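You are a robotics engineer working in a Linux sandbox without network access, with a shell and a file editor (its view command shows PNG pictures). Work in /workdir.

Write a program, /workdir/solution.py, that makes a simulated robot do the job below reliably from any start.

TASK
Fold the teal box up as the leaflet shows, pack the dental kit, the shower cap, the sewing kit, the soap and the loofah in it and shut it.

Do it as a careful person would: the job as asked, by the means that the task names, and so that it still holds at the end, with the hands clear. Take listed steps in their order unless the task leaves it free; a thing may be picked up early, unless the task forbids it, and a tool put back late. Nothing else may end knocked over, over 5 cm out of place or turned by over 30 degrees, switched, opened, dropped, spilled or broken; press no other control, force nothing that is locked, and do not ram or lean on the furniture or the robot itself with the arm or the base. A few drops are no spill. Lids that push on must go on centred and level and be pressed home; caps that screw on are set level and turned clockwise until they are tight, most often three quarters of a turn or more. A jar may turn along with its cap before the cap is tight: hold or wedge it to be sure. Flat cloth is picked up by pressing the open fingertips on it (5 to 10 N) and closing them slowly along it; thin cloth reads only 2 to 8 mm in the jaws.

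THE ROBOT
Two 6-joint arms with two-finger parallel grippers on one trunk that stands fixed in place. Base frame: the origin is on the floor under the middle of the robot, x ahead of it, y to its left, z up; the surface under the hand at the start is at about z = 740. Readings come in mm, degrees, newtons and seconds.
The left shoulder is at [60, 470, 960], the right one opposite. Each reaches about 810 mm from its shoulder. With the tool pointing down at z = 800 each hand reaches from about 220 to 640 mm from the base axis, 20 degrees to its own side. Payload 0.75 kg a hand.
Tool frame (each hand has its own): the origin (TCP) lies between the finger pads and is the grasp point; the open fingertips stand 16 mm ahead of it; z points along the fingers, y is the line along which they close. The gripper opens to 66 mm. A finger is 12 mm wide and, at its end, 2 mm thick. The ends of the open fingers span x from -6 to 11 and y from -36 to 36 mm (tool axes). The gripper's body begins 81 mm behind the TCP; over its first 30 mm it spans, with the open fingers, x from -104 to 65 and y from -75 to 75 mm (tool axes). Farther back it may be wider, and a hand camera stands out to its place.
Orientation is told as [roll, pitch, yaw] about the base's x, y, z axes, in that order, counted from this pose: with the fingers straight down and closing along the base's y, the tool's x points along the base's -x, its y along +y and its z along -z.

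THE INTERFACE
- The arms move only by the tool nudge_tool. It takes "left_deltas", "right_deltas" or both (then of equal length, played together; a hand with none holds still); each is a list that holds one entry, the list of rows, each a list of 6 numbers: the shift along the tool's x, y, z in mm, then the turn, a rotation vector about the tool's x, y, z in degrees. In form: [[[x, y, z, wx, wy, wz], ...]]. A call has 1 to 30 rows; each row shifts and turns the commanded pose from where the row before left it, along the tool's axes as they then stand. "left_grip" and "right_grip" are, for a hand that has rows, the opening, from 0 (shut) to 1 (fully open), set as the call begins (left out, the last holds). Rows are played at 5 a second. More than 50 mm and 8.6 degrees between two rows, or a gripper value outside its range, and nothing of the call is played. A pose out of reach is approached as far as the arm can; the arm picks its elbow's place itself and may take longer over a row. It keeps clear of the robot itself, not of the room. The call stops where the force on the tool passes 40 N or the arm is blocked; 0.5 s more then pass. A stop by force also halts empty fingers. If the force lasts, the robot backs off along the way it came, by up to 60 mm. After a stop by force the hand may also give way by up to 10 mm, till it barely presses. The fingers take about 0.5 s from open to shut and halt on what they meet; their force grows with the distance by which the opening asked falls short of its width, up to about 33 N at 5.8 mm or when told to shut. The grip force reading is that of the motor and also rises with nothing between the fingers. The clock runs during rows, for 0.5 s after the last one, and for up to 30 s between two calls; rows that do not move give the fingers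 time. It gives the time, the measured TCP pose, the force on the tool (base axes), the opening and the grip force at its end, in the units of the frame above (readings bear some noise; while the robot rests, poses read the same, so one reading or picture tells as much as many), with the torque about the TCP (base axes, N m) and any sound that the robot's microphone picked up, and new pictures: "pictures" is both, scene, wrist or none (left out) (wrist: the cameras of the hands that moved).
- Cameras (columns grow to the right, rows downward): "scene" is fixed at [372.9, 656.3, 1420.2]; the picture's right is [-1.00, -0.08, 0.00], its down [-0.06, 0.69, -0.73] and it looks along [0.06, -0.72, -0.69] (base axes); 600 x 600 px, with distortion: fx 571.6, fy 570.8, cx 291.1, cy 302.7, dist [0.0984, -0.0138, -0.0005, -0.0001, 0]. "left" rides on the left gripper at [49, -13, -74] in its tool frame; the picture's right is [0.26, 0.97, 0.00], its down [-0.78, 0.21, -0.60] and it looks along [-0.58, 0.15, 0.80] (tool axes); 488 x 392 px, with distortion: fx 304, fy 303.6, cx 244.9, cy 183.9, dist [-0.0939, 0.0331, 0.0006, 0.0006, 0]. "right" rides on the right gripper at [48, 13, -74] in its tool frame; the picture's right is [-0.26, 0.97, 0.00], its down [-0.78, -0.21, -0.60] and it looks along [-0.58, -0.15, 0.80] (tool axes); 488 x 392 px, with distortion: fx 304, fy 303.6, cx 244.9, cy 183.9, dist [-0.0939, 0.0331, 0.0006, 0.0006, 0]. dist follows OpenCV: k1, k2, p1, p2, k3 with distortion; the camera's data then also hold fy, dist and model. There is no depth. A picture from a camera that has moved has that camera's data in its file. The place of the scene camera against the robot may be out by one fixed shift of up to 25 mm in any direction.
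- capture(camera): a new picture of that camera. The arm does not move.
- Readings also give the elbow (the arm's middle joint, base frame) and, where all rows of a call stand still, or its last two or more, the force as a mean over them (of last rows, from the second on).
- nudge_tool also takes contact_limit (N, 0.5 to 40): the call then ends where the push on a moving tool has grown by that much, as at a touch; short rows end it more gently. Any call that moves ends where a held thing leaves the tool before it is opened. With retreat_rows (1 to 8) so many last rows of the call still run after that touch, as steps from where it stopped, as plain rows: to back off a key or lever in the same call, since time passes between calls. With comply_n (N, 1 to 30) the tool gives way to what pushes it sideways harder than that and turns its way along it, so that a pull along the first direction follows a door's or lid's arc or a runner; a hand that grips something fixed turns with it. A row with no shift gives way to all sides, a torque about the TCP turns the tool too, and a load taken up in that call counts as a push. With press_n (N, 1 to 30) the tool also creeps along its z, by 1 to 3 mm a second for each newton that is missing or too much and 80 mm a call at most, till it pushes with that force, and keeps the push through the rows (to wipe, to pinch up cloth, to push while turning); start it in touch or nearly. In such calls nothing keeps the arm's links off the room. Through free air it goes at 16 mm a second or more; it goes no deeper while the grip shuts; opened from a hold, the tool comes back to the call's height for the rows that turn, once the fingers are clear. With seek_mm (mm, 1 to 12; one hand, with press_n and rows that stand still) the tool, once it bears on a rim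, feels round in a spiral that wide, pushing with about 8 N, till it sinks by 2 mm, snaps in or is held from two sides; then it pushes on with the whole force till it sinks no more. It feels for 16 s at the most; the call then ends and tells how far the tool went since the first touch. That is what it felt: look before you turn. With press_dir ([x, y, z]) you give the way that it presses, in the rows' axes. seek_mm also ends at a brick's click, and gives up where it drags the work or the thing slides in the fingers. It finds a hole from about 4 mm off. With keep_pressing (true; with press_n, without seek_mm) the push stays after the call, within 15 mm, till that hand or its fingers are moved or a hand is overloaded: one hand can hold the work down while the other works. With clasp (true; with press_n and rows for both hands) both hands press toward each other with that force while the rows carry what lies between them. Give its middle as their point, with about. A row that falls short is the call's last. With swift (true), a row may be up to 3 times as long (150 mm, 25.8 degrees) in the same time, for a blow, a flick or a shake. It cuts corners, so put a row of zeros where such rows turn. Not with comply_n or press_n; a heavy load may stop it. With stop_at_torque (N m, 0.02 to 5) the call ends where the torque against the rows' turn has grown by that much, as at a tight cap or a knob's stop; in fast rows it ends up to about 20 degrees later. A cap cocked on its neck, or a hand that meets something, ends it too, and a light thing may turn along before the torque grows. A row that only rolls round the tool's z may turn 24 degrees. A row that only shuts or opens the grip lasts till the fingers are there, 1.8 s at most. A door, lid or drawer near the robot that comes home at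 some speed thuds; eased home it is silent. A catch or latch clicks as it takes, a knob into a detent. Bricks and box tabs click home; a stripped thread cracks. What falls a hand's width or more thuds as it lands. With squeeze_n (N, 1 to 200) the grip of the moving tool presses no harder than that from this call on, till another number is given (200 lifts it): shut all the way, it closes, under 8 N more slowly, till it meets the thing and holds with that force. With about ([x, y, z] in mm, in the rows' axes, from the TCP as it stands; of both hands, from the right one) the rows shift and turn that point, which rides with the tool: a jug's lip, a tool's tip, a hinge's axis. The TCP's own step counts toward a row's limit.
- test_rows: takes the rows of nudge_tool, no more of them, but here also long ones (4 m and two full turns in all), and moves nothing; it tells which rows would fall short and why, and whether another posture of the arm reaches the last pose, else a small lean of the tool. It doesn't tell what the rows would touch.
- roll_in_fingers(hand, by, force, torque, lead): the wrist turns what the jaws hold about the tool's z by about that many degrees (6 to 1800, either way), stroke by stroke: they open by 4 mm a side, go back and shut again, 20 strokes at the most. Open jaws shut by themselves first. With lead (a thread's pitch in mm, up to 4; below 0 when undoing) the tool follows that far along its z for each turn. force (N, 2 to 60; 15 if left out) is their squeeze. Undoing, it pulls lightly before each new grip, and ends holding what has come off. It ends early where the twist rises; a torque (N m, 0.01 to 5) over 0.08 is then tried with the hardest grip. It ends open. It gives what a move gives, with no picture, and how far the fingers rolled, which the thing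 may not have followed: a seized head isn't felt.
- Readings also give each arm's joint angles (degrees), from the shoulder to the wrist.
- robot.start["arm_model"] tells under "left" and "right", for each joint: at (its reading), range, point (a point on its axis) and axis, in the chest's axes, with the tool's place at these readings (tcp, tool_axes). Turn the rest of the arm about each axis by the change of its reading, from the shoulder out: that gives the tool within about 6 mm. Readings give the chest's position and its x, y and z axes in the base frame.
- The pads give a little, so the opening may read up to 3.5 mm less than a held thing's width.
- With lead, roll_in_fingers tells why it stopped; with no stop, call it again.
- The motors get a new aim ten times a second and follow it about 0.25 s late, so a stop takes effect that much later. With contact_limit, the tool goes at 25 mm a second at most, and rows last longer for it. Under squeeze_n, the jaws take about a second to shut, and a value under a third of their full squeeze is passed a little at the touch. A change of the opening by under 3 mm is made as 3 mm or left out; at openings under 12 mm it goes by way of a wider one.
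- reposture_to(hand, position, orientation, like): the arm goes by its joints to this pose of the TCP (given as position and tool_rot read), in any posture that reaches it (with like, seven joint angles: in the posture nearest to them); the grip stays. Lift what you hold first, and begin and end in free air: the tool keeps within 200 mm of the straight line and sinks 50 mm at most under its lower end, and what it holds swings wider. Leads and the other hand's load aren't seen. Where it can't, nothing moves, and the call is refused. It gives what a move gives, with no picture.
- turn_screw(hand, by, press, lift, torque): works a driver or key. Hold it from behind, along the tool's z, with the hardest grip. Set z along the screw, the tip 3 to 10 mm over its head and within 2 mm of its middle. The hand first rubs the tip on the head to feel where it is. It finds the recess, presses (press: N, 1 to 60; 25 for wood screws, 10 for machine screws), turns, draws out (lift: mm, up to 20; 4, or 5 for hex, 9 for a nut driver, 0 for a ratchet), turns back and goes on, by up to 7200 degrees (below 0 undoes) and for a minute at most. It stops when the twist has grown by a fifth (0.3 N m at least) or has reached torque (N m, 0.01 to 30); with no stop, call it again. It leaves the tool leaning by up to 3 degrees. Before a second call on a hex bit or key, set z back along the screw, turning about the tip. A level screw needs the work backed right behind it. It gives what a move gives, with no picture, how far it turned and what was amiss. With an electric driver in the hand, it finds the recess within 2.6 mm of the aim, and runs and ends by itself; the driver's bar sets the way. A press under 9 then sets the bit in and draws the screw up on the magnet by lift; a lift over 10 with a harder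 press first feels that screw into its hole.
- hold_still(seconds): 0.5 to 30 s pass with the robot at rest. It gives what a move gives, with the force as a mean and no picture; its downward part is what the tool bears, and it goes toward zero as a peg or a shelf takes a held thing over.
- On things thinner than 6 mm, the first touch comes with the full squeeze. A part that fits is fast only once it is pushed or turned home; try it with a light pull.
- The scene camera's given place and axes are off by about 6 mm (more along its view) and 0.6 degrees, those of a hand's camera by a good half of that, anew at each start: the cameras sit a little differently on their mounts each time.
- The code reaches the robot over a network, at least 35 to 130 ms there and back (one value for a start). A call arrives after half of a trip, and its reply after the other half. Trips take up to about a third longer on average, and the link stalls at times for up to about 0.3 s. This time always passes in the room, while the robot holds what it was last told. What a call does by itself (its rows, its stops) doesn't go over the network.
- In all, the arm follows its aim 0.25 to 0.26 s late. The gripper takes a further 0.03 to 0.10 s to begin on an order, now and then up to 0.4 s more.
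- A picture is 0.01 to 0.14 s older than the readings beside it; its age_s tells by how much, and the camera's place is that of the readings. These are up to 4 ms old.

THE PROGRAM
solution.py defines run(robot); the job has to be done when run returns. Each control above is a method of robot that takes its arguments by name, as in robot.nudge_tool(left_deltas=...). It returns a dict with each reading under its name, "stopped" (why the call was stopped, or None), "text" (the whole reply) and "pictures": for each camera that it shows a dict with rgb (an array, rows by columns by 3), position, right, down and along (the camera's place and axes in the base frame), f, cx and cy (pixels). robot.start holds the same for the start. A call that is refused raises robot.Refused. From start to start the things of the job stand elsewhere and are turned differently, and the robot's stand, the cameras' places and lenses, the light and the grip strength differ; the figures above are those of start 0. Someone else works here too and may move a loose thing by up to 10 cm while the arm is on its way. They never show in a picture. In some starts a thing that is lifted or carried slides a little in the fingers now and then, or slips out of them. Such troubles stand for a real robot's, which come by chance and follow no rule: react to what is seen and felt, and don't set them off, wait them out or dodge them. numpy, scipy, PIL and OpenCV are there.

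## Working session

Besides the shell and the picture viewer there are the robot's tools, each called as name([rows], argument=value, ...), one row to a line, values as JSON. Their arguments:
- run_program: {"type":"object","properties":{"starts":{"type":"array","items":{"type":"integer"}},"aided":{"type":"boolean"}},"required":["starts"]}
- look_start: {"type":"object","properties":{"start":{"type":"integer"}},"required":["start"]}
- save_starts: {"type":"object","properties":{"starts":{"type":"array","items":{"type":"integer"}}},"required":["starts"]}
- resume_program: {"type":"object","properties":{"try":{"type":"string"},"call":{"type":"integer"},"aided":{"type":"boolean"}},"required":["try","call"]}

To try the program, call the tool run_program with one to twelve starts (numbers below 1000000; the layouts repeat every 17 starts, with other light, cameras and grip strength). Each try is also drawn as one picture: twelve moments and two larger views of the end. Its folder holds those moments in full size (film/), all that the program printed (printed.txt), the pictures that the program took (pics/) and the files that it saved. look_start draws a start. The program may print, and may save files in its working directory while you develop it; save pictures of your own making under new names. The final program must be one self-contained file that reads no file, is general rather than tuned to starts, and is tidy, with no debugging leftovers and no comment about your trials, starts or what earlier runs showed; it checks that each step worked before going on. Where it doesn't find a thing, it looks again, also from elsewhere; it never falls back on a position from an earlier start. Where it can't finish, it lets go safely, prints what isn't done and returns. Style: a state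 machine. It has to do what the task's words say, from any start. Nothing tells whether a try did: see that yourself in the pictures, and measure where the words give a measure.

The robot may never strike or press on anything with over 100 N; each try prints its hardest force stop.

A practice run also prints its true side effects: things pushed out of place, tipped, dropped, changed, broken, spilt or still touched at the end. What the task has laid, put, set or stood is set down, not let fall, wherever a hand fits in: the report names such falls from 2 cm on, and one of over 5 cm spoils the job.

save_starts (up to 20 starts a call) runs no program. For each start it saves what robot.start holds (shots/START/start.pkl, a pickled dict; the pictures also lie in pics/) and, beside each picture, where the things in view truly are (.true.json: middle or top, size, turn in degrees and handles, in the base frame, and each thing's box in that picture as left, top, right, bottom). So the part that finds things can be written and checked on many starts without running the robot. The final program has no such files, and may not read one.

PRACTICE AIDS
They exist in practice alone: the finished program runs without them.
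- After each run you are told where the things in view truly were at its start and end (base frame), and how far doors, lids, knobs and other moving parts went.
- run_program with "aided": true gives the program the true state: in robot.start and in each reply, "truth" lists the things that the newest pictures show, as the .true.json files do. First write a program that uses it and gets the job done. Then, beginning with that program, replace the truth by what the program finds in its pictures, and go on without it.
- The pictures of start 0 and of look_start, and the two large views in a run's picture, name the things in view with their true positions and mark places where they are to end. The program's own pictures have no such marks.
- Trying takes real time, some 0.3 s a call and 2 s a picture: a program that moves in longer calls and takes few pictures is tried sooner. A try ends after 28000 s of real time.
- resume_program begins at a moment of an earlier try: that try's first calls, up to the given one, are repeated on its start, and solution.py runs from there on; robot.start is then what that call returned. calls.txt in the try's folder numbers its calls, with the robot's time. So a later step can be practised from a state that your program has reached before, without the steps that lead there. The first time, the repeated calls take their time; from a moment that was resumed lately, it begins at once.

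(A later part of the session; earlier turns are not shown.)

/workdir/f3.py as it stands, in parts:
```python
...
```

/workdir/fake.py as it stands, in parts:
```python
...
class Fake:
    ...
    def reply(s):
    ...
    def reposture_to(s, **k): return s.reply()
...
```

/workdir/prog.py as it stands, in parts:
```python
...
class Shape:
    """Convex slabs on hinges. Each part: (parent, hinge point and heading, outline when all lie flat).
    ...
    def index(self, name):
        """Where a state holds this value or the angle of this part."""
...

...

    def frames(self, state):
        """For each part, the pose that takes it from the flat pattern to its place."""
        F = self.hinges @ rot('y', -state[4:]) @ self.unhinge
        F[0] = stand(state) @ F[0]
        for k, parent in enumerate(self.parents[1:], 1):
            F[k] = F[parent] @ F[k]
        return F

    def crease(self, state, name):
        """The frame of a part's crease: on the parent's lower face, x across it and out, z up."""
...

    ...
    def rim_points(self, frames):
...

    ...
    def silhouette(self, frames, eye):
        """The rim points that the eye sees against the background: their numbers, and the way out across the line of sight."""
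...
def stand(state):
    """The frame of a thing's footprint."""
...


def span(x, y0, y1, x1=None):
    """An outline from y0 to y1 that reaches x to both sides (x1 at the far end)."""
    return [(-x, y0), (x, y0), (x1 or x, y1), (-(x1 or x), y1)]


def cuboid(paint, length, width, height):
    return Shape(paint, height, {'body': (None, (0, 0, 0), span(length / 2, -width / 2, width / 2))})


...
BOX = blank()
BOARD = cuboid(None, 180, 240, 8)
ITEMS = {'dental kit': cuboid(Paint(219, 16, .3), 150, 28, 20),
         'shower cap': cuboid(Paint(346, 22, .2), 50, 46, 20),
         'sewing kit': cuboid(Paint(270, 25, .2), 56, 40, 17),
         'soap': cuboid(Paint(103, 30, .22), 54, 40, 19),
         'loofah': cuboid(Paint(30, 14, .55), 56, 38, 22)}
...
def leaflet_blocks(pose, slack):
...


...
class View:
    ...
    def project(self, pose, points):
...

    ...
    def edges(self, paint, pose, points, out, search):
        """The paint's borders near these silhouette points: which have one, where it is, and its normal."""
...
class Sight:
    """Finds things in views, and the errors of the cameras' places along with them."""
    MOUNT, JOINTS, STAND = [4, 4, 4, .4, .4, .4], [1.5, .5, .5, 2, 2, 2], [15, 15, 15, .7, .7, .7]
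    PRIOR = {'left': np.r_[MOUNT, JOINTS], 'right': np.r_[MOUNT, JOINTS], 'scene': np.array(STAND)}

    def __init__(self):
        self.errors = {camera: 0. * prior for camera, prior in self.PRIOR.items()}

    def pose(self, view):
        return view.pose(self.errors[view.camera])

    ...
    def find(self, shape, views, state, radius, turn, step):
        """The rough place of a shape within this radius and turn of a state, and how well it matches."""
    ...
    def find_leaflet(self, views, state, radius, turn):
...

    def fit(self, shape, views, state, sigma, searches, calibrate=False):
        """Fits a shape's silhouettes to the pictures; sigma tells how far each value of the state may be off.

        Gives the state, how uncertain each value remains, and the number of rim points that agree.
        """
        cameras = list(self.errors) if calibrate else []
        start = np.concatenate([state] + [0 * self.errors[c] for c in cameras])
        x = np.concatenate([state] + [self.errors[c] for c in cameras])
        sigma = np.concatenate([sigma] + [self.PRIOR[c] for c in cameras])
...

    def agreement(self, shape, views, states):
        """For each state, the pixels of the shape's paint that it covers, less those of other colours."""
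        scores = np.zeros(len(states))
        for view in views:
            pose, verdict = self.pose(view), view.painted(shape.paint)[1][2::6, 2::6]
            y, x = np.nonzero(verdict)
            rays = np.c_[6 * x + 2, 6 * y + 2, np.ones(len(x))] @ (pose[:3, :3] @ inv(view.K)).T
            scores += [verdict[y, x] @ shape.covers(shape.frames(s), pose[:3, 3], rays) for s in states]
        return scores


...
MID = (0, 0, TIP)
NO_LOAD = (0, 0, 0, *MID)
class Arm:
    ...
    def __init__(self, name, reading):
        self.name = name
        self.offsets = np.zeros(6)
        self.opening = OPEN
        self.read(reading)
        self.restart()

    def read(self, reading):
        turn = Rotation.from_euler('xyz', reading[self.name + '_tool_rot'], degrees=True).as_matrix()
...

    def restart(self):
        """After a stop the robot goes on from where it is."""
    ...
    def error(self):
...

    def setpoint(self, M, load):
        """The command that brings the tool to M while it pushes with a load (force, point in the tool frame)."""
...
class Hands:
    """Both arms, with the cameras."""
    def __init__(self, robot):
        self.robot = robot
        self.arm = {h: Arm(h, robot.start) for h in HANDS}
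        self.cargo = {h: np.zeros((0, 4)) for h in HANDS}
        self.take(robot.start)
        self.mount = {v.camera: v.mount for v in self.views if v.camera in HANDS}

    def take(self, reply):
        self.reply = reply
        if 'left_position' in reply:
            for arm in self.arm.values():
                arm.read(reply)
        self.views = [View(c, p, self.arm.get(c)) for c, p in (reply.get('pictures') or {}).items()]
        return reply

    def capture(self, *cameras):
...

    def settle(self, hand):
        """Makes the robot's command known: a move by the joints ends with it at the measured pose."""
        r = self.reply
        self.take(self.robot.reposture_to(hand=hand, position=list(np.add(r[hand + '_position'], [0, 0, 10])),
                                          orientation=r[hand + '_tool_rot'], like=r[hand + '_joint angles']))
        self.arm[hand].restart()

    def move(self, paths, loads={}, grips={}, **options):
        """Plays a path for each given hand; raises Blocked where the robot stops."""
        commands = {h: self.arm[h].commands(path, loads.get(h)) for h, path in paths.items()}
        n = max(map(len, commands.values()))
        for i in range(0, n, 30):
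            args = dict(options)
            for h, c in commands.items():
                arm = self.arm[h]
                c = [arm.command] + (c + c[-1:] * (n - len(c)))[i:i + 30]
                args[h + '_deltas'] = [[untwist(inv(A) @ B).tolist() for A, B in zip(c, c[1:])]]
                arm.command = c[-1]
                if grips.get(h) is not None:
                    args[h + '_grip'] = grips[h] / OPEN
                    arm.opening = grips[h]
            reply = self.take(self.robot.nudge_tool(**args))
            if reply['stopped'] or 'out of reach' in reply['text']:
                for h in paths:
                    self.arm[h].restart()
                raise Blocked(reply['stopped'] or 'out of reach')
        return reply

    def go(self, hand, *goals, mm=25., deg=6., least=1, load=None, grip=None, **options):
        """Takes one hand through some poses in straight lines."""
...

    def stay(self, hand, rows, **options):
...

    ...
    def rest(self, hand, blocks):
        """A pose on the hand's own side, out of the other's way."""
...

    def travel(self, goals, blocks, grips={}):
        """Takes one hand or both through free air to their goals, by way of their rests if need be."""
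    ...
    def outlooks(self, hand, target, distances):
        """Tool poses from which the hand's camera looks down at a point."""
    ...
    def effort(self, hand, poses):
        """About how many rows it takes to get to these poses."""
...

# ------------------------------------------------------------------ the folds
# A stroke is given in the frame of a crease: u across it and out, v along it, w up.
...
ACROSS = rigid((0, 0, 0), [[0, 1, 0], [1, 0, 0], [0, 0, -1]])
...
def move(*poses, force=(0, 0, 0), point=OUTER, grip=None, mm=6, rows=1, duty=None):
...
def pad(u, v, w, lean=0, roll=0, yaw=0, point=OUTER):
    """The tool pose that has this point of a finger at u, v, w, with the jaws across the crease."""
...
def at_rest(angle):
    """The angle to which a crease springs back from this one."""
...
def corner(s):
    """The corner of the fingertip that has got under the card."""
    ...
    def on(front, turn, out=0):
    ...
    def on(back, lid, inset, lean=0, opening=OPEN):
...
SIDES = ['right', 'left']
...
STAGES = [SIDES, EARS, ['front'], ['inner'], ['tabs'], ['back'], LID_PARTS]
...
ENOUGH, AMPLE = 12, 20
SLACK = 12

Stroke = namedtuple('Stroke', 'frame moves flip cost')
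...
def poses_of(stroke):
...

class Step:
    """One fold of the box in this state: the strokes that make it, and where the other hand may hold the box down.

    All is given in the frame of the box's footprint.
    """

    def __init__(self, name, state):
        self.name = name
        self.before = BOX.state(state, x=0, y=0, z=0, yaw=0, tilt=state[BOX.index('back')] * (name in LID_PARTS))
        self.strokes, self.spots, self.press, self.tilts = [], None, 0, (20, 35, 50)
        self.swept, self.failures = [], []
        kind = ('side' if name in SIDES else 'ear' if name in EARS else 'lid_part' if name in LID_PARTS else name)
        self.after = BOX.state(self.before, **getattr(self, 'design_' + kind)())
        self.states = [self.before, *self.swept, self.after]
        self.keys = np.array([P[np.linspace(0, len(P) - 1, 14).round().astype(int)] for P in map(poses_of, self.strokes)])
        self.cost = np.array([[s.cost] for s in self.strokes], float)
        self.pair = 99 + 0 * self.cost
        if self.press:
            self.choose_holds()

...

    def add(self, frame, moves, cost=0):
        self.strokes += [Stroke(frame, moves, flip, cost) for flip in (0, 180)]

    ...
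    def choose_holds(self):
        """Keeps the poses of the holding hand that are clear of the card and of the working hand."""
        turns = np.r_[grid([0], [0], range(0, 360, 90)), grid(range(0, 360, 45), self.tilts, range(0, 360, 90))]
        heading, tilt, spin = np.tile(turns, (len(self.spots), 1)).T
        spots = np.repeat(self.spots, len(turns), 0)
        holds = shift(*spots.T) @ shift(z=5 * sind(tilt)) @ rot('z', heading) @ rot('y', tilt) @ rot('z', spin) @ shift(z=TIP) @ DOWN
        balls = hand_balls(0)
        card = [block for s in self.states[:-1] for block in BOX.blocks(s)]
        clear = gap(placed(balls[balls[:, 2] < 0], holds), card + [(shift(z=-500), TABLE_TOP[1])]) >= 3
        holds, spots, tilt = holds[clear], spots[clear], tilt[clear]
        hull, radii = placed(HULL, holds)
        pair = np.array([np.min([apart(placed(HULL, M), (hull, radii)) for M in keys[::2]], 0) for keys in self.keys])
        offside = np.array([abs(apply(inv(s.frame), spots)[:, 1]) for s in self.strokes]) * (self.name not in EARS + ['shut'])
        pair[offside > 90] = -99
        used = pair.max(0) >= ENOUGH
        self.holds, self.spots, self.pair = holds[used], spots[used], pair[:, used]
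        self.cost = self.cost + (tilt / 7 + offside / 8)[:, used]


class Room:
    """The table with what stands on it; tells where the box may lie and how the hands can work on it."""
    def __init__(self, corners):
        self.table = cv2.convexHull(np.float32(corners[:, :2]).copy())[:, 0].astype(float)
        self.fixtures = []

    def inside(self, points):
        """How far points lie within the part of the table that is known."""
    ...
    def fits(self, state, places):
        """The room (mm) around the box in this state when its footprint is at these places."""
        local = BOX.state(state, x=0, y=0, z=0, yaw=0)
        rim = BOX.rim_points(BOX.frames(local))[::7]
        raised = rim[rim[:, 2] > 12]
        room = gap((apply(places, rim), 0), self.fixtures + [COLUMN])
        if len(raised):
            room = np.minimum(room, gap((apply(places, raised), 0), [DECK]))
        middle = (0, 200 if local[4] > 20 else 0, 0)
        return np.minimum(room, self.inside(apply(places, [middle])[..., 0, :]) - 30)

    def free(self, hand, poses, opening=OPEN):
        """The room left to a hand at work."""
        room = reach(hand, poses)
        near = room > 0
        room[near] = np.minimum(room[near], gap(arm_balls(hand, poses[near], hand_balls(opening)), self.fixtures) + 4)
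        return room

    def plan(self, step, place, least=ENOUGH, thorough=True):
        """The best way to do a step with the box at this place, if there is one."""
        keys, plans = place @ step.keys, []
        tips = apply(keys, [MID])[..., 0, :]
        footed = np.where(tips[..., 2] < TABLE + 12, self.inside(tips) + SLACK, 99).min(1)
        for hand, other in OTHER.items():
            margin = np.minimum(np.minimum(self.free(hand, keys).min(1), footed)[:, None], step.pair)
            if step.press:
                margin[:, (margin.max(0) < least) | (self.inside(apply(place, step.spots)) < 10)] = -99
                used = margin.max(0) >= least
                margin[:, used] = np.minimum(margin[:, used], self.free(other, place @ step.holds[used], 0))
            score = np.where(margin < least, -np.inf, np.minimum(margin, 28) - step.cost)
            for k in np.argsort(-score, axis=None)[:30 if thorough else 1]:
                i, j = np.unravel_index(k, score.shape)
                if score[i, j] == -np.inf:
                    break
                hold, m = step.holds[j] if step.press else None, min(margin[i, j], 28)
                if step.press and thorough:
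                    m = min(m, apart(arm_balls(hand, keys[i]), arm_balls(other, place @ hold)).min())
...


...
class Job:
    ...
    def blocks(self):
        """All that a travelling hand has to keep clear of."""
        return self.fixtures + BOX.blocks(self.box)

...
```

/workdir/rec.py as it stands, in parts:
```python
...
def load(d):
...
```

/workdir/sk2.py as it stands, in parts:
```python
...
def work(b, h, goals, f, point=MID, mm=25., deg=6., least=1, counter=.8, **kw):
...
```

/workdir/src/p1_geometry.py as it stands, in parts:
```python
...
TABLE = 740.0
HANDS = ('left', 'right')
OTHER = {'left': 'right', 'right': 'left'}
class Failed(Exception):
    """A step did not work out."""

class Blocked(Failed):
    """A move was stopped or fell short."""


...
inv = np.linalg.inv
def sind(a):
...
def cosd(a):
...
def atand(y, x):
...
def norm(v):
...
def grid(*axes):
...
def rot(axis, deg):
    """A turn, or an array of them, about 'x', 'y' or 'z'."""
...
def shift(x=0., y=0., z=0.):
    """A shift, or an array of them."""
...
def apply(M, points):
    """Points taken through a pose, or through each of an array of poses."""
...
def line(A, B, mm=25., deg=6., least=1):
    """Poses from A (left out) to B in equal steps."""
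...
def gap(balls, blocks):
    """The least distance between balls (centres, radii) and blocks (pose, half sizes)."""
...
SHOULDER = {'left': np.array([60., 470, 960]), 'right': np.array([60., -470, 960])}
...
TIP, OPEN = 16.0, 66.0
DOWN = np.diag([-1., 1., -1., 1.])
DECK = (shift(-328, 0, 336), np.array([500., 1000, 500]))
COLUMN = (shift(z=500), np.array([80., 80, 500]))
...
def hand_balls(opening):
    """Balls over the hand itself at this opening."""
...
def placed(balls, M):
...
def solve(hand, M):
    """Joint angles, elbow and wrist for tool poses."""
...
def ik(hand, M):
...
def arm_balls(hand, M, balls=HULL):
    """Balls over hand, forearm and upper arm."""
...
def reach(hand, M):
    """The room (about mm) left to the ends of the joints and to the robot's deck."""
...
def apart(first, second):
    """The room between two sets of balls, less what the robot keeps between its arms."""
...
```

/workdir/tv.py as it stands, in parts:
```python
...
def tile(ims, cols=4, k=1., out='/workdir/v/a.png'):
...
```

View /workdir/v/a.png

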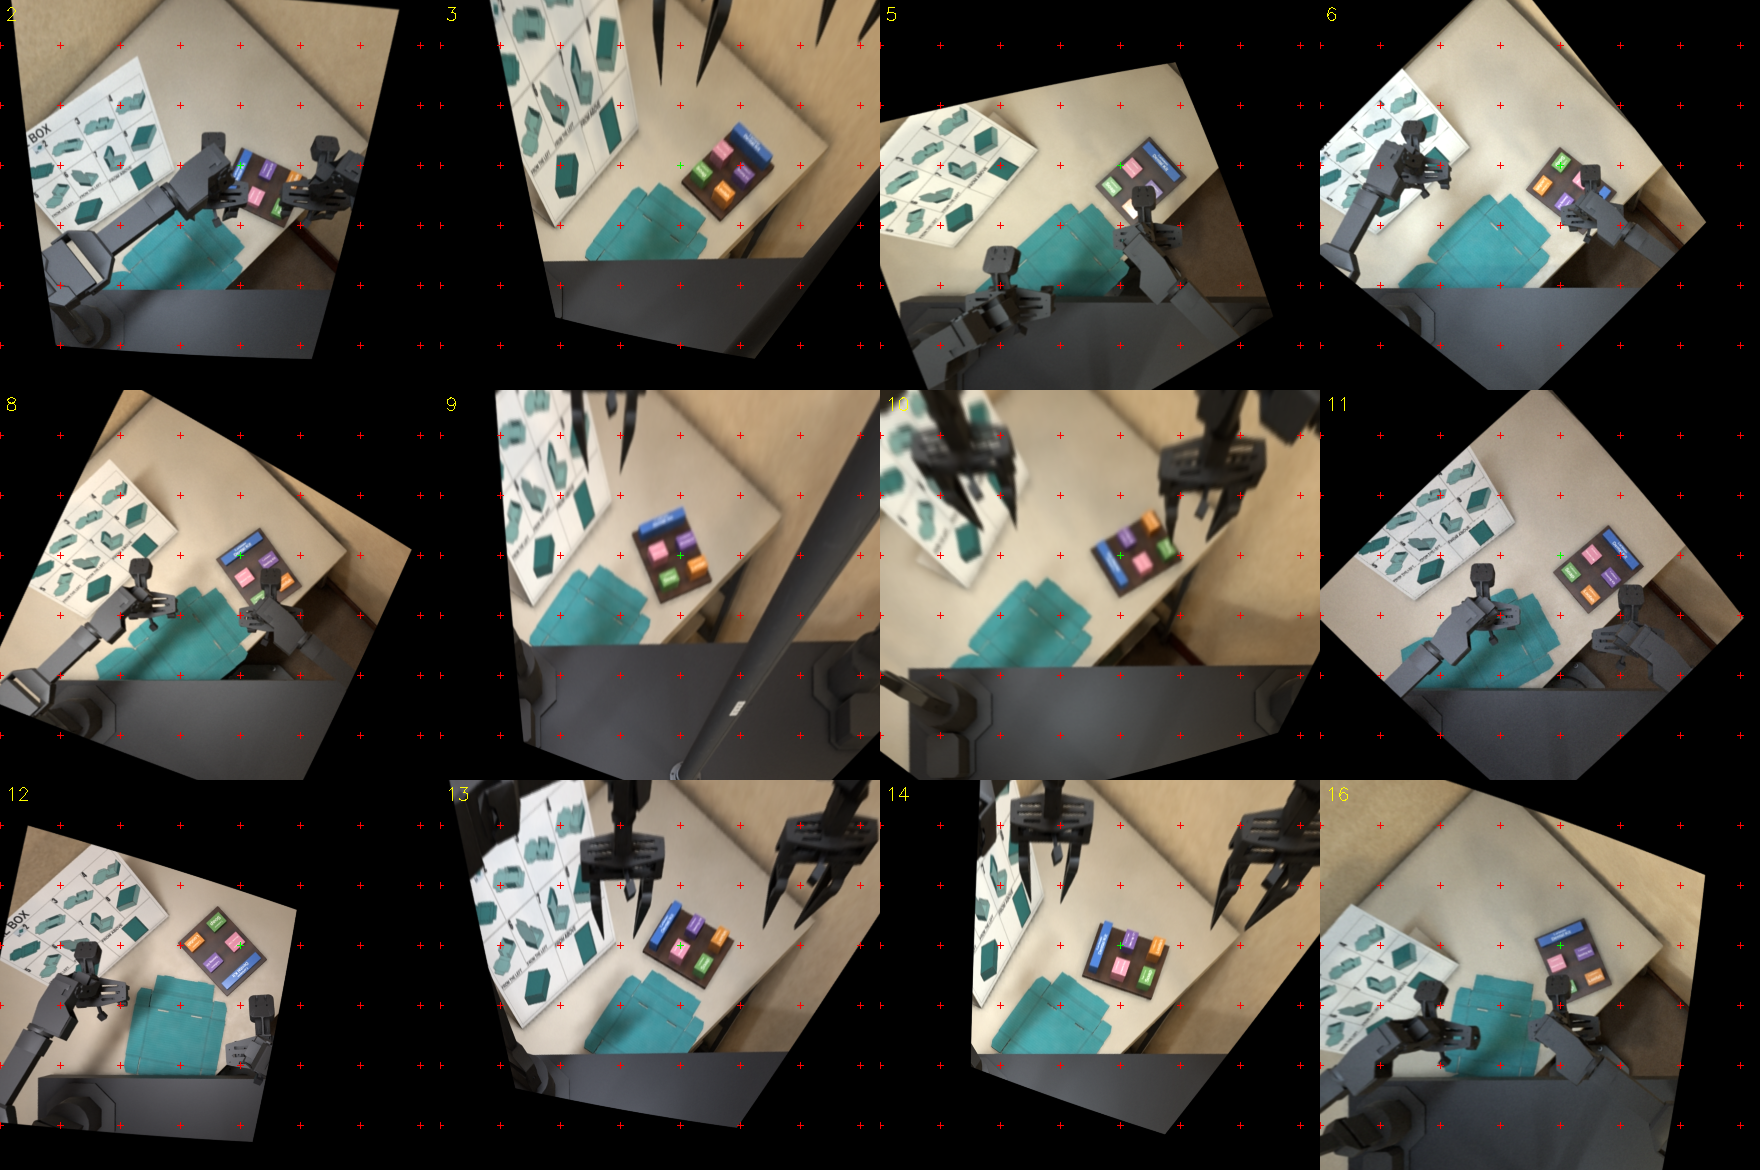

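```bash
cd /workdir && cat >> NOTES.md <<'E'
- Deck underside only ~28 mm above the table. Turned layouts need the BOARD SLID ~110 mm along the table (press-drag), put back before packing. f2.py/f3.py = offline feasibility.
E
python3 - <<'E'
s=open('src/p2_shapes.py').read()
s=s.replace('''    def frames(self, state):''','''    def modes(self, **sigmas):
        """Ways in which a state may be off, each by its own amount."""
        return [self.state(0 * self.state(), **{name: sigma}) for name, sigma in sigmas.items()]

    def frames(self, state):''')
s=s.replace('''def cuboid(paint, length, width, height):
    return Shape(paint, height, {'body': (None, (0, 0, 0), span(length / 2, -width / 2, width / 2))})''','''class Cuboid(Shape):
    def __init__(self, paint, length, width, height):
        super().__init__(paint, height, {'body': (None, (0, 0, 0), span(length / 2, -width / 2, width / 2))})
        self.size = np.array([length, width, height], float)''').replace('cuboid(','Cuboid(')
s=s.replace('''def span(''','''def unplaced(state):
    """A state in the frame of its own footprint."""
    return np.r_[np.zeros(4), state[4:]]


def span(''')
open('src/p2_shapes.py','w').write(s)
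s=open('src/p3_vision.py').read()
a=s.index("    def fit(self"); b=s.index("    def agreement")
s=s[:a]+'''    def fit(self, shape, views, state, modes, searches, calibrate=False):
        """Fits a shape's silhouettes to the pictures, changing its state along the given modes.

        Gives the state, the share of each mode's uncertainty that remains, and the number of rim points that agree.
        """
        cameras = list(self.errors) if calibrate else []
        z = np.concatenate([np.zeros(len(modes))] + [self.errors[c] / self.PRIOR[c] for c in cameras])
        cuts = np.cumsum([len(modes)] + [len(self.errors[c]) for c in cameras])

        def model(z):
            parts = np.split(z, cuts)
            errors = {**self.errors, **{c: e * self.PRIOR[c] for c, e in zip(cameras, parts[1:])}}
            frames = shape.frames(state + parts[0] @ modes)
            return frames, shape.rim_points(frames), [view.pose(errors[view.camera]) for view in views], errors

        def misses(z):
            _, points, poses, _ = model(z)
            return np.concatenate([((view.project(pose, points[n]) - at) * normal).sum(1)
                                   for view, pose, (n, at, normal) in zip(views, poses, seen)])

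        for search in searches:
            frames, points, poses, _ = model(z)
            seen = []
            for view, pose in zip(views, poses):
                n, out = shape.silhouette(frames, pose[:3, 3])
                found, at, normal = view.edges(shape.paint, pose, points[n], out, search)
                seen.append((n[found], at, normal))
            r = misses(z)
            J = np.column_stack([(misses(z + dz) - r) / .01 for dz in .01 * np.eye(len(z))])
            step = 0 * z
            for _ in range(6):
                weight = .3 / (1 + ((r + J @ step) / max(search / 4, .7)) ** 2) / max(search / 4, 1)
                H = J.T @ (weight[:, None] * J) + np.eye(len(z))
                step = -np.linalg.solve(H, J.T @ (weight * r) + z)
            z = z + step
        self.errors = model(z)[3]
        return state + z[:len(modes)] @ modes, np.sqrt(np.diag(inv(H)))[:len(modes)], int((abs(r + J @ step) < 1.5).sum())

'''+s[b:]
s=s.replace("MOUNT, JOINTS, STAND = [4, 4, 4,","MOUNT, JOINTS, STAND = [4, 4, 7,")
s=s.replace('''    def agreement(''','''    def follow(self, shape, views, state, radius, turn):
        """Where a shape is now: near its last place, unless it fits clearly better elsewhere within the radius."""
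        step = min(14, shape.outlines[0].max() / 3)
        fits = [self.fit(shape, views, guess, shape.modes(x=8, y=8, yaw=4), (24, 16, 10, 6, 4, 3))
                for guess in (state, self.find(shape, views, state, radius, turn, step)[0])]
        near, far = self.agreement(shape, views, [f[0] for f in fits])
        return fits[int(far > near + max(.03 * abs(near), 2))]

    def agreement(''')
open('src/p3_vision.py','w').write(s)

s=open('src/p4_motion.py').read()
s=s.replace('''        self.read(reading)
        self.restart()
''','''        self.read(reading)
        self.restart()
        self.command = self.setpoint(self.aim, self.load)
''')
s=s.replace('''        r = self.reply
        self.take(self.robot.reposture_to(hand=hand, position=list(np.add(r[hand + '_position'], [0, 0, 10])),
                                          orientation=r[hand + '_tool_rot'], like=r[hand + '_joint angles']))
        self.arm[hand].restart()
''','''        r = self.readings
        try:
            self.take(self.robot.reposture_to(hand=hand, position=list(np.add(r[hand + '_position'], [0, 0, 10])),
                                              orientation=r[hand + '_tool_rot'], like=r[hand + '_joint angles']))
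        except self.robot.Refused:
            return False
        self.arm[hand].restart()
        return True
''')
s=s.replace('''        self.reply = reply
        if 'left_position' in reply:
''','''        self.clicks += reply['text'].count('click')
        if 'left_position' in reply:
            self.readings = reply
''').replace("        self.take(robot.start)\n","        self.clicks = 0\n        self.take(robot.start)\n")
s=s.replace('''            args = dict(options)
''','''            args = {k: v for k, v in options.items() if v is not None}
''')
open('src/p4_motion.py','w').write(s)

s=open('src/p6_plan.py').read()
s=s.replace("self.before = BOX.state(state, x=0, y=0, z=0, yaw=0, tilt=","self.before = BOX.state(unplaced(state), tilt=")
s=s.replace('''        turns = np.r_[grid([0], [0], range(0, 360, 90)), grid(range(0, 360, 45), self.tilts, range(0, 360, 90))]
        heading, tilt, spin = np.tile(turns, (len(self.spots), 1)).T
        spots = np.repeat(self.spots, len(turns), 0)
        holds = shift(*spots.T) @ shift(z=5 * sind(tilt)) @ rot('z', heading) @ rot('y', tilt) @ rot('z', spin) @ shift(z=TIP) @ DOWN
''','''        holds, spots, tilt = pressing(self.spots, self.tilts)
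''')
s=s.replace('''class Step:''','''def pressing(spots, tilts):
    """Poses in which the shut fingers stand on these spots, with the spot and the tilt of each."""
    turns = np.r_[grid([0], [0], range(0, 360, 90)), grid(range(0, 360, 45), tilts, range(0, 360, 90))]
    heading, tilt, spin = np.tile(turns, (len(spots), 1)).T
    spots = np.repeat(spots, len(turns), 0)
    return shift(*spots.T) @ shift(z=5 * sind(tilt)) @ rot('z', heading) @ rot('y', tilt) @ rot('z', spin) @ shift(z=TIP) @ DOWN, spots, tilt


def places_of(rows):
    """The frames of footprints at rows of x, y and yaw."""
    return shift(rows[..., 0], rows[..., 1], TABLE) @ rot('z', rows[..., 2])


def wall_grips(state):
    """Poses that pinch a standing wall of the box, in the frame of its base, each with a cost."""
    walls = [(side, 0, state[BOX.index(side)]) for side in SIDES if state[BOX.index(side)] > 65]
    if state[BOX.index('top')] > 80:
        walls.append(('front', -3.4, 90))
    level = BOX.state(unplaced(state), tilt=0)
    return [(BOX.crease(level, wall) @ rot('y', 90 - angle) @ pad(u, v, 30, roll=roll, point=MID) @ rot('z', flip),
             abs(v) / 25 + abs(roll) / 10 + 5 * (wall == 'front'))
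            for wall, u, angle in walls for v, roll, flip in grid((-45, 0, 45), range(-45, 46, 15), (0, 180))]


class Step:''')
s=s.replace('''        local = BOX.state(state, x=0, y=0, z=0, yaw=0)
        rim = BOX.rim_points(BOX.frames(local))[::7]''','''        rim = BOX.rim_points(BOX.frames(unplaced(state)))[::7]''').replace("200 if local[4] > 20","200 if state[4] > 20")
s=s.replace("SLACK = 12\n","").replace("self.inside(tips) + SLACK","self.inside(tips) + ENOUGH")
s+='''
    def prospects(self, steps, state, turning):
        """Places for the box, the best first: the first step can be done there, and as many of the others as may be."""
        here = state[[0, 1, 3]]
        rows = grid(range(180, 600, 16), range(-300, 420, 16), here[2] + np.arange(-120, 121, 10) * turning)
        rows = np.unique(rows[np.max([norm(rows[:, :2] - at[:2]) for at in SHOULDER.values()], 0) < 950], axis=0)
        clear = np.full(len(rows), 30.)
        for s in steps[0].states[::-1]:
            ok = clear >= ENOUGH
            clear[ok] = np.minimum(clear[ok], self.fits(s, places_of(rows[ok])))
        score = np.where(clear >= ENOUGH, clear / 3 - norm((rows - here) * [1, 1, 2]) / 25, -np.inf)
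        ranked = []
        fitting = np.flatnonzero(clear >= ENOUGH)
        for k in np.random.default_rng(0).permutation(fitting)[:1500]:
            plan = self.plan(steps[0], places_of(rows[k]), AMPLE - 4, False)
            if plan:
                ranked.append((score[k] + 2 * plan.score, k))
            if len(ranked) == 120:
                break
        rated = []
        for value, k in sorted(ranked, reverse=True)[:60]:
            place = places_of(rows[k])
            if not self.plan(steps[0], place, AMPLE - 4):
                continue
            for step in steps[1:]:
                plan = self.suits(step, place, AMPLE - 4, False)
                if not plan:
                    break
                value += 6 + plan.score / 3
            rated.append((value, k))
        return [rows[k] for _, k in sorted(rated, reverse=True)]

    def suits(self, step, place, least=ENOUGH, thorough=True):
        """Like plan, where the box also has room for the step."""
        if min(self.fits(s, place[None])[0] for s in step.states) >= least - 8:
            return self.plan(step, place, least, thorough)

    def ways(self, state, goal):
        """Rows of x, y and yaw along which the box can slide to a goal: straight, or by one corner."""
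        here = state[[0, 1, 3]]
        rng = np.random.default_rng(0)
        least = min(6, self.fits(state, places_of(here[None]))[0] - 2)
        detours = rng.normal(size=(150, 3)) * [45, 45, .35 * (goal[2] - here[2])] * np.linspace(0, 1.5, 150)[:, None]
        for via in (here + goal) / 2 + detours:
            way = np.concatenate([np.linspace(a, b, int(norm((b - a) * [1, 1, 4]) / 15) + 2)[1:] for a, b in ((here, via), (via, goal))])
            if self.fits(state, places_of(way)).min() >= least:
                yield np.r_[[here], way]

    def best_hand(self, paths, costs, opening):
        """The hand and the number of the path that it can follow best, if there is any."""
        margins = np.array([self.free(hand, paths, opening).min(1) for hand in HANDS])
        score = np.where(margins >= ENOUGH, np.minimum(margins, 28) - costs, -np.inf)
        h, k = np.unravel_index(score.argmax(), score.shape)
        return (HANDS[h], k) if score[h, k] > -np.inf else None

    def carry(self, state, goal, tilt):
        """A hand and its path that pinch a wall and bring the box to the goal, tilted so far about its back crease."""
        grips, costs = map(np.array, zip(*wall_grips(state)))
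        sliding = BOX.state(state, tilt=max(tilt, state[4]))
        tilts = np.linspace(state[4], tilt, int(abs(tilt - state[4]) / 4) + 1)
        for way in itertools.islice(self.ways(sliding, goal), 6):
            rows = [(way[0], t) for t in tilts if tilt > state[4]] + [(row, sliding[4]) for row in way]
            rows += [(way[-1], t) for t in tilts if tilt < state[4]]
            bases = np.array([places_of(row) @ BOX.frames(BOX.state(unplaced(state), tilt=t))[0] for row, t in rows])
            paths = bases @ grips[:, None]
            best = self.best_hand(paths[:, np.linspace(0, len(rows) - 1, 12).astype(int)], costs, 36)
            if best:
                return best[0], paths[best[1]]

    def drag(self, spots, moves, blocks):
        """A hand and its path that press on one of the spots and take it through the moves, clear of the blocks on the way down."""
        poses, spots, tilt = pressing(spots, (15, 30, 42))
        clear = np.min([gap(placed(hand_balls(0), shift(z=z) @ poses), blocks) for z in (0, 15, 30)], 0)
        poses, cost = poses[clear > 3], (tilt / 6 + norm(spots - spots.mean(0)) / 25 - np.minimum(clear, 12))[clear > 3]
        paths = shift(*moves.T) @ poses[:, None]
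        best = len(poses) and self.best_hand(paths[:, ::max(1, len(moves) // 4)], cost, 0)
        return (best[0], paths[best[1]]) if best else None
'''
open('src/p6_plan.py','w').write(s)
E
cat > src/p6b_pack.py <<'E'
# ------------------------------------------------------------------ packing

LONG_SLOTS = np.array([(0., 58)])
SHORT_SLOTS = grid((-42, 42), (17, -38))
FLOOR = (np.array([0, 2., 0]), np.array([99., 79, 0]))

Item = namedtuple('Item', 'shape state')
Transfer = namedtuple('Transfer', 'score hand grip width goal')


def item_grips(shape):
    """Poses that take an item by two of its sides, in its own frame, with the width between the jaws and a cost."""
    options = [(axis, roll, flip) for axis in (0, 1) if shape.size[axis] < OPEN - 8 for roll in range(-48, 49, 12) for flip in (0, 180)]
    axis, roll, flip = np.array(options).T
    height = np.maximum(shape.size[2] / 2, 3 + 8 * cosd(roll) + 6 * abs(sind(roll)))
    poses = rot('z', 90 * axis) @ shift(z=height) @ rot('x', roll) @ ACROSS @ shift(z=8 - TIP) @ rot('z', flip)
    return poses, shape.size[axis], abs(roll) / 8 + np.maximum(shape.size[axis] - 48, 0) / 4


def outline_points(shape):
    return shape.rim[shape.rim[:, 2] == 0][::2] + [0, 0, shape.size[2] / 2]


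def in_box(item, box):
    """Whether an item lies on the floor of the box."""
    points = apply(inv(stand(box)) @ stand(item.state), outline_points(item.shape))
    return (abs(points - FLOOR[0])[:, :2] < FLOOR[1][:2] + 4).all()


def straddles(room, hand, poses, opening, blocks):
    """The room (mm) for a hand that comes straight down to these poses among the blocks."""
    margin = room.free(hand, poses, opening, False)
    for z in (0, 20, 45):
        ok = margin >= ENOUGH
        raised = shift(z=z) @ poses[ok]
        margin[ok] = np.minimum(margin[ok], np.minimum(reach(hand, raised), 11 + 2 * gap(placed(hand_balls(opening), raised), blocks)))
    return margin


def berths(item, box, packed):
    """Free places for an item on the floor of the box, each with a cost."""
    slots = LONG_SLOTS if item.shape.size[0] > 100 else SHORT_SLOTS
    offsets = grid(range(-12, 13, 4), range(-12, 13, 6), range(0, 360, 90))
    if len(slots) == 1:
        offsets = grid((-10, 0, 10), (*range(-120, -100, 5), -8, -4, 0, 4), (0, 180))
    x, y, yaw = np.concatenate([offsets + [*slot, 0] for slot in slots]).T
    places = stand(box) @ shift(x, y, 3) @ rot('z', yaw)
    points = apply(places, outline_points(item.shape))
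    walls = (FLOOR[1][:2] - abs(apply(inv(stand(box)), points) - FLOOR[0])[..., :2]).min((1, 2))
    clear = np.minimum(walls, gap((points, 0), packed))
    cost = np.tile(norm(offsets[:, :2]), len(slots)) / 2 + 8 * (yaw % 180 > 0) - np.minimum(clear, 8) - y / 40
    return places[clear >= 4], cost[clear >= 4]


def transfer(room, item, blocks, goals, costs):
    """The best way to take an item to one of the goals, if there is one."""
    grips, widths, grip_costs = item_grips(item.shape)
    best = None
    for hand, width in itertools.product(HANDS, set(widths)):
        pick = straddles(room, hand, stand(item.state) @ grips, min(OPEN, width + 16), blocks)
        for k in np.flatnonzero((widths == width) & (pick >= ENOUGH) & bool(len(goals))):
            margin = np.minimum(straddles(room, hand, goals @ grips[k], width + 7, blocks), pick[k])
            score = np.where(margin >= ENOUGH, np.minimum(margin, 20) - costs - grip_costs[k], -np.inf)
            if score.max() > (best.score if best else -np.inf):
                best = Transfer(score.max(), hand, grips[k], width, goals[score.argmax()])
    return best
E
python3 - <<'E'
s=open('/workdir/src/p6_plan.py').read()
s=s.replace('''    def free(self, hand, poses, opening=OPEN):
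        """The room left to a hand at work."""
        room = reach(hand, poses)
        near = room > 0
        room[near] = np.minimum(room[near], gap(arm_balls(hand, poses[near], hand_balls(opening)), self.fixtures) + 4)
        return room''','''    def free(self, hand, poses, opening=OPEN, board=True):
        """The room left to a hand at work, which keeps off the board too unless it works there."""
        room = reach(hand, poses)
        near = room > 0
        balls = arm_balls(hand, poses[near], hand_balls(opening))
        room[near] = np.minimum(room[near], gap(balls, self.leaflet + self.board * board) + 4)
        return room''')
s=s.replace("        self.fixtures = []\n","        self.leaflet, self.board = [], []\n").replace("self.fixtures + [COLUMN]","self.leaflet + self.board + [COLUMN]")
s=s.replace("def best_hand(self, paths, costs, opening):","def best_hand(self, paths, costs, opening, board=True):").replace("self.free(hand, paths, opening).min(1)","self.free(hand, paths, opening, board).min(1)").replace("// 4)], cost, 0)","// 4)], cost, 0, False)")
open('/workdir/src/p6_plan.py','w').write(s)
E
cat > src/p7_job.py <<'E'
# ------------------------------------------------------------------ the job

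CARD_SQUEEZE, ITEM_SQUEEZE = 200, 10
TRIES = 5


class Job:
    """A state machine: each state does one thing, checks it and returns the next state."""

    def __init__(self, robot):
        self.hands, self.sight = Hands(robot), Sight()
        self.room = self.box = self.board = self.board_home = None
        self.items, self.done, self.tries = {}, set(), {}
        self.step = self.plan = None
        self.state = self.survey

    def run(self):
        while self.state:
            try:
                self.state = self.state()
            except Failed as trouble:
                self.state = self.recover(trouble)

    def attempt(self, what, most=TRIES):
        self.tries[what] = self.tries.get(what, 0) + 1
        if self.tries[what] > most:
            raise Hopeless(what + ' keeps failing')

    # -------------------------------------------------------------- knowing what is where

    def item_blocks(self, but=None):
        return [block for name, item in self.items.items() if name != but for block in item.shape.blocks(item.state)]

    def blocks(self, but=None):
        """All that a travelling hand has to keep clear of."""
        return self.room.leaflet + BOARD.blocks(self.board) + BOX.blocks(self.box) + self.item_blocks(but)

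    def refresh_room(self):
        loose = [block for item in self.items.values() if item.state[2] < TABLE + 1 for block in item.shape.blocks(item.state)]
        self.room.board = [(stand(self.board) @ shift(z=15), np.array([90., 120, 15]))] + loose

    def floor_at(self, point):
        """The height of what a thing at this point lies on."""
        for shape, state in ((BOARD, self.board), (BOX, self.box)):
            if (abs(apply(inv(stand(state)), point)[:2]) < shape.outlines[0].max(0)).all():
                return TABLE + shape.thick
        return TABLE

    def tour(self, target, blocks, been, hands=HANDS):
        """Pictures of a point from hand poses unlike those in been."""
        goals = {}
        for h in hands[::-1]:
            poses = self.hands.outlooks(h, target, (260, 340, 420))
            other = goals.get(OTHER[h], None if len(hands) == 2 else self.hands.arm[OTHER[h]].aim)
            poses = poses[self.hands.room(h, poses, blocks, other) > 35]
            if len(poses):
                q = ik(h, poses) * [1, 1, 1, 1, 1, .5]
                novelty = np.min([norm(q - p) for p in been[h]], 0) if been.setdefault(h, []) else 0
                k = np.argmax(novelty - 2 * self.hands.effort(h, poses))
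                goals[h] = poses[k]
                been[h].append(q[k])
        self.hands.travel(goals, blocks, dict.fromkeys(goals, OPEN))
        return self.hands.capture(*goals)

    def watch_box(self, views, rivals=()):
        """Follows the box into these views; rivals are other shapes that it may have taken."""
        state = self.sight.follow(BOX, views, self.box, 130, 30)[0]
        if len(rivals):
            states = [state] + [np.r_[state[:4], rival[4:]] for rival in rivals]
            scores = self.sight.agreement(BOX, views, states)
            scores[0] += 15
            state = states[scores.argmax()]
        bent = {name: 4 for name in BOX.names[1:] if abs(state[BOX.index(name)]) > 5 and not (name == 'back' and state[4])}
        modes = BOX.modes(x=3, y=3, yaw=1, **bent) + [sum(BOX.modes(tilt=5, back=5))] * bool(state[4])
        moved = self.box
        self.box = self.sight.fit(BOX, views, state, modes, (12, 8, 5, 3, 3))[0]
        return norm((self.box - moved)[[0, 1, 3]] * [1, 1, 3])

    def watch_item(self, name, views, radius):
        """Follows an item into these views; tells whether it was seen."""
        shape, state = self.items[name]
        for radius in (radius, 10):
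            state, _, points = self.sight.follow(shape, views, state, radius, 90)
            state[2] = self.floor_at(state[:3])
        if points >= 14:
            self.items[name] = Item(shape, state)
        return points >= 14

    def watch_board(self, views, radius):
        state, _, points = self.sight.follow(BOARD, views, self.board, radius, 30)
        carried = stand(state) @ inv(stand(self.board))
        for name, (shape, s) in self.items.items():
            if s[2] > TABLE + 7:
                self.items[name] = Item(shape, np.r_[apply(carried, s[:3]), s[3] + state[3] - self.board[3], 0])
        self.board = state
        self.refresh_room()
        return points >= 25

    # -------------------------------------------------------------- states

    def survey(self):
        """Finds leaflet, blank, board and items, and calibrates arms and cameras on the blank's outline."""
        self.attempt('the survey', 3)
        hands, sight = self.hands, self.sight
        views = hands.capture(*HANDS, 'scene') if self.tries['the survey'] > 1 else hands.views
        leaflet = sight.find_leaflet(views, np.array([650, 50, TABLE, -90]), 560, 90)[0]
        box = sight.find(BOX, views, BOX.state(x=380, y=50), 330, 180, 22)[0]
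        blocks = leaflet_blocks(stand(leaflet), 40) + [(shift(z=TABLE), np.array([2000, 2000, 50]))]
        been, unsettled = {}, list(HANDS)
        for y in (0, -200, 50, -330, -100):
            views = views + self.tour(apply(stand(box), (0, y, 0)), blocks, been)
            unsettled = [h for h in unsettled if not hands.settle(h)]
        views = [v for v in views if v.camera != 'scene'] + hands.capture('scene')
        box = sight.find(BOX, views, box, 130, 30, 14)[0]
        box, _, points = sight.fit(BOX, views, box, BOX.modes(x=30, y=30, yaw=5), (40, 30, 20, 14, 10, 7, 5, 3, 3), True)
        if points < 300:
            raise Failed('the blank is not clearly seen')
        for h, arm in hands.arm.items():
            arm.offsets = sight.errors[h][6:]
            arm.aim, arm.last = arm.pose(), arm.q
        leaflet = sight.find_leaflet(views, leaflet, 45, 10)[0]
        self.box, self.board = box, sight.find(BOARD, views, BOARD.state(x=450, y=-50), 450, 90, 18)[0]
        views += self.tour(self.board[:3], blocks, been)
        self.board = sight.follow(BOARD, views, self.board, 40, 20)[0]
        self.items = {name: Item(shape, shape.state(self.board, z=TABLE + BOARD.thick)) for name, shape in ITEMS.items()}
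        unseen = [name for name in ITEMS if not self.watch_item(name, views, 220)]
        if unseen:
            raise Failed('not found: ' + ', '.join(unseen))
        feet = apply(stand(leaflet), np.c_[span(210, -96, 96), np.zeros(4)])
        self.room = Room(np.r_[BOX.rim_points(BOX.frames(box)), BOARD.rim_points(BOARD.frames(self.board)), feet])
        self.room.leaflet = leaflet_blocks(stand(leaflet), 10)
        self.refresh_room()
        return self.choose

    def choose(self):
        """Decides what comes next."""
        stages = [[name for name in stage if name not in self.done] for stage in STAGES]
        self.queue = [stage for stage in stages if stage] + [['shut']]
        if len(self.queue) > 1:
            return self.prepare
        if self.box[4]:
            return self.move_box
        if self.board_home is not None:
            return self.put_board_back
        if any(name not in self.done for name in ITEMS):
            return self.pack
        return self.finish if 'shut' in self.done else self.prepare

    def prepare(self):
        """Looks for a fold of the present stage that can be made where the box lies."""
        for name in self.queue[0]:
            self.step = Step(name, self.box)
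            self.plan = abs(self.step.before[4] - self.box[4]) < 15 and self.room.suits(self.step, stand(self.box))
            if self.plan:
                return self.fold
        return self.move_box

    def move_box(self):
        """Takes the box to a place where the next folds can be made."""
        self.attempt('moving the box for ' + self.queue[0][0], 6)
        steps, state = [], self.box
        for name in sum(self.queue, [])[:4]:
            steps.append(Step(name, state))
            state = steps[-1].after
        tilt = steps[0].before[4]
        steps = list(itertools.takewhile(lambda step: bool(step.before[4]) == bool(tilt), steps))
        walled = bool(wall_grips(self.box))
        if steps[0].name == 'shut' and self.board_home is not None:
            self.room.board += BOARD.blocks(self.board_home)
        goals = self.room.prospects(steps, self.box, walled)
        self.refresh_room()
        for goal in goals[:25]:
            if walled:
                way = self.room.carry(self.box, goal, tilt)
            else:
                way = next(self.room.ways(self.box, goal), None)
                spots = apply(stand(self.box), grid(range(-60, 61, 30), range(-60, 61, 30), [3]))
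                way = way is not None and self.room.drag(spots, (way - way[0]) * [1, 1, 0], self.room.board)
            if way:
                (self.pinch_along if walled else self.drag_along)(*way)
                self.box = BOX.state(self.box, x=goal[0], y=goal[1], yaw=goal[2], tilt=tilt, lid=0 if tilt else self.box[BOX.index('lid')])
                self.watch_box(self.tour(apply(stand(self.box), (0, 130 * bool(tilt), 0)), self.blocks(), {}) + self.hands.capture('scene'))
                return self.choose
        if self.board_home is None:
            return self.make_room
        raise Hopeless('no place for the fold ' + steps[0].name)

    def make_room(self):
        """Slides the board away from the box, along the known edge of the table."""
        self.board_home = self.board.copy()
        away = self.board[:2] - self.box[:2]
        headings = atand(away[1], away[0]) + np.arange(-40, 41, 5)
        along = np.roll(self.room.table, -1, 0) - self.room.table
        edge = along[np.argmax(self.room.table[:, 1] * along[:, 0] / norm(along) - self.room.table[:, 0] * along[:, 1] / norm(along))]
        inward = cosd(headings) * -edge[1] + sind(headings) * edge[0] > .12 * norm(edge)
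        heading = min(headings[inward], key=lambda a: abs(a - headings[8]), default=headings[8])
        self.slide_board(self.board[:2] + 110 * np.array([cosd(heading), sind(heading)]), 25)
        return self.choose

    def put_board_back(self):
        self.slide_board(self.board_home[:2], 10)
        self.board_home = None
        return self.choose

    def slide_board(self, goal, tolerance):
        self.watch_board(self.tour(self.board[:3], self.blocks(), {}), 120)
        while norm(goal - self.board[:2]) > tolerance:
            self.attempt('sliding the board', 8)
            moves = np.linspace(0, 1, 9)[:, None] * np.r_[goal - self.board[:2], 0]
            spots = apply(stand(self.board), grid(range(-78, 79, 12), range(-108, 109, 12), [BOARD.thick]))
            spots = spots[gap((spots[:, None], 0), self.item_blocks()) > 11]
            way = self.room.drag(spots, moves, self.item_blocks() + BOX.blocks(self.box))
            if not way:
                raise Hopeless('the board is out of reach')
            self.drag_along(*way)
            self.watch_board(self.tour(np.r_[goal, TABLE], self.blocks(), {}), 130)

    def fold(self):
        """Makes the planned fold, with the other hand holding the box down."""
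        step, plan, hands = self.step, self.plan, self.hands
        self.attempt('getting to ' + step.name, 3 * TRIES)
        worker, holder = plan.hand, OTHER[plan.hand]
        goals = {worker: stand(self.box) @ poses_of(plan.stroke)[0]}
        if step.press:
            goals[holder] = stand(self.box) @ shift(z=30) @ plan.hold
        self.approach(goals, {worker: plan.stroke.moves[0].grip, holder: 0}, stand(self.box) @ step.keys[step.strokes.index(plan.stroke)])
        if self.watch_box(hands.capture(*goals, 'scene')) > 12:
            return self.prepare
        self.attempt('the fold ' + step.name)
        if step.press:
            hands.go(holder, stand(self.box) @ shift(z=8) @ plan.hold, stand(self.box) @ plan.hold, mm=8)
            hands.stay(holder, 3, load=(0, 0, -step.press, *MID))
        place = stand(self.sight.fit(BOX, hands.capture(worker), self.box, BOX.modes(x=2, y=2, yaw=.6), (10, 6, 4, 3))[0])
        clicks, after = hands.clicks, step.after
        try:
            reached = self.perform(worker, plan.stroke, place, step.press)
            if reached:
                after = BOX.state(after, **{step.name: at_rest(reached)})
        except Failed as trouble:
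            print(step.name + ':', trouble)
            self.withdraw(worker)
            after = step.before
        self.let_go(holder)
        self.box = np.r_[self.box[:4], after[4:]]
        target = apply(stand(self.box), plan.stroke.frame[:3, 3])
        self.watch_box(self.tour(target, self.blocks(), {}) + hands.capture('scene'), [step.after, step.before] + step.failures)
        if step.achieved(self.box) and (step.name != 'tabs' or hands.clicks or self.tries['the fold tabs'] > 2):
            self.done.add(step.name)
        elif step.name == 'tabs':
            self.done.discard('inner')
        return self.choose

    def pack(self):
        """Takes one item to the box, or to a place on the table from which that can be done."""
        name = next(name for name in ITEMS if name not in self.done)
        self.attempt('packing the ' + name, 8)
        self.seek(name)
        item = self.items[name]
        if in_box(item, self.box):
            self.done.add(name)
            return self.choose
        blocks = BOX.blocks(self.box, ['base']) + self.item_blocks(name)
        way = transfer(self.room, item, blocks, *berths(item, self.box, self.item_blocks(name))) or self.stopover(name, blocks)
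        hand, arm = way.hand, self.hands.arm[way.hand]
        wide = min(OPEN, way.width + 16)
        self.approach({hand: shift(z=60) @ stand(item.state) @ way.grip}, {hand: wide}, (way.goal @ way.grip)[None])
        if not self.watch_item(name, self.hands.capture(hand), 120) or norm((self.items[name].state - item.state)[[0, 1, 3]]) > 10:
            return self.pack
        pose = stand(self.items[name].state) @ way.grip
        self.hands.go(hand, shift(z=32) @ pose, mm=12)
        arm.bias -= self.hands.stay(hand, 1) and arm.error()
        self.hands.go(hand, pose, mm=8)
        if arm.error()[2] > 6:
            raise Failed('a finger stands on the ' + name)
        self.hands.stay(hand, 6, grip=0, squeeze_n=ITEM_SQUEEZE)
        if abs(arm.width - way.width + 2) > 7:
            raise Failed('the ' + name + ' is not between the jaws')
        arm.opening = way.width
        self.hands.cargo[hand] = np.c_[apply(inv(way.grip), outline_points(item.shape)[::2]), np.full(len(outline_points(item.shape)[::2]), 10)]
        self.hands.go(hand, shift(z=45) @ pose, mm=12)
        pose = way.goal @ way.grip
        self.hands.travel({hand: shift(z=70) @ pose}, self.blocks(name))
        self.hands.go(hand, shift(z=28) @ pose, mm=12)
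        arm.bias -= self.hands.stay(hand, 1) and arm.error()
        self.hands.go(hand, shift(z=-1) @ pose, mm=6)
        self.items[name] = Item(item.shape, np.r_[way.goal[:3, 3], atand(way.goal[1, 0], way.goal[0, 0]), 0])
        self.hands.stay(hand, 3, grip=way.width + 7)
        self.hands.cargo[hand] = np.zeros((0, 4))
        self.hands.go(hand, shift(z=20) @ pose, shift(z=75) @ pose, mm=15)
        return self.pack

    def seek(self, name):
        """Looks for an item where it was last, then from other places and ever farther round."""
        been = {}
        for radius in (120, 200, 400, 600):
            last = self.items[name].state[:3]
            target = last if radius < 300 else (last + self.box[:3]) / 2
            views = self.tour(target, self.blocks(), been) + self.hands.capture('scene')
            self.watch_box(views)
            if self.watch_item(name, views, radius):
                return self.refresh_room()
        raise Hopeless('the ' + name + ' is not to be seen')

    def stopover(self, name, blocks):
        """A transfer to a free place on the table from which the item can be packed."""
        item = self.items[name]
        rows = grid(range(240, 600, 30), range(-400, 500, 30), range(0, 360, 45))
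        goals = places_of(rows)
        points = apply(goals, outline_points(item.shape))
        free = (gap((points, 0), self.blocks(name) + [DECK]) > 25) & (self.room.inside(points).min(1) > 5)
        goals, rows = goals[free], rows[free]
        costs = norm(rows[:, :2] - item.state[:2]) / 40
        targets = berths(item, self.box, self.item_blocks(name))
        for _ in range(12):
            way = transfer(self.room, item, blocks, goals, costs)
            if not way:
                break
            k = np.argmin(abs(goals - way.goal).sum((1, 2)))
            if transfer(self.room, Item(item.shape, np.r_[rows[k, :2], TABLE, rows[k, 2], 0]), blocks, *targets):
                return way
            costs += 30 * (norm(rows[:, :2] - rows[k, :2]) < 50) * (rows[:, 2] % 180 == rows[k, 2] % 180)
        raise Hopeless('no way to pack the ' + name)

    def finish(self):
        self.hands.travel({h: self.hands.rest(h, self.blocks()) for h in HANDS}, self.blocks())
        print('The box is folded, packed and shut.')

    def recover(self, trouble):
        """Gets the hands clear after a failure, and looks again."""
        print('Trouble:', trouble)
        self.tries['recovering'] = self.tries.get('recovering', 0) + 1
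        for hand in HANDS:
            self.withdraw(hand)
        if isinstance(trouble, Hopeless) or self.tries['recovering'] > 20:
            print('Not done:', ', '.join(name for name in sum(STAGES, []) + list(ITEMS) + ['shut'] if name not in self.done))
            return None
        return self.review if self.room else self.survey

    def review(self):
        self.watch_box(self.tour(self.box[:3], self.blocks(), {}) + self.hands.capture('scene'))
        return self.choose

    # -------------------------------------------------------------- handiwork

    def approach(self, goals, grips, work):
        """Takes hands to their goals; a hand without one gets out of the way of the other's work."""
        for hand, other in OTHER.items():
            if other not in goals:
                poses = np.r_[work, [goals[hand]]]
                if apart(arm_balls(hand, poses), arm_balls(other, self.hands.arm[other].aim)).min() < 90:
                    goals = {**goals, other: self.hands.rest(other, self.blocks())}
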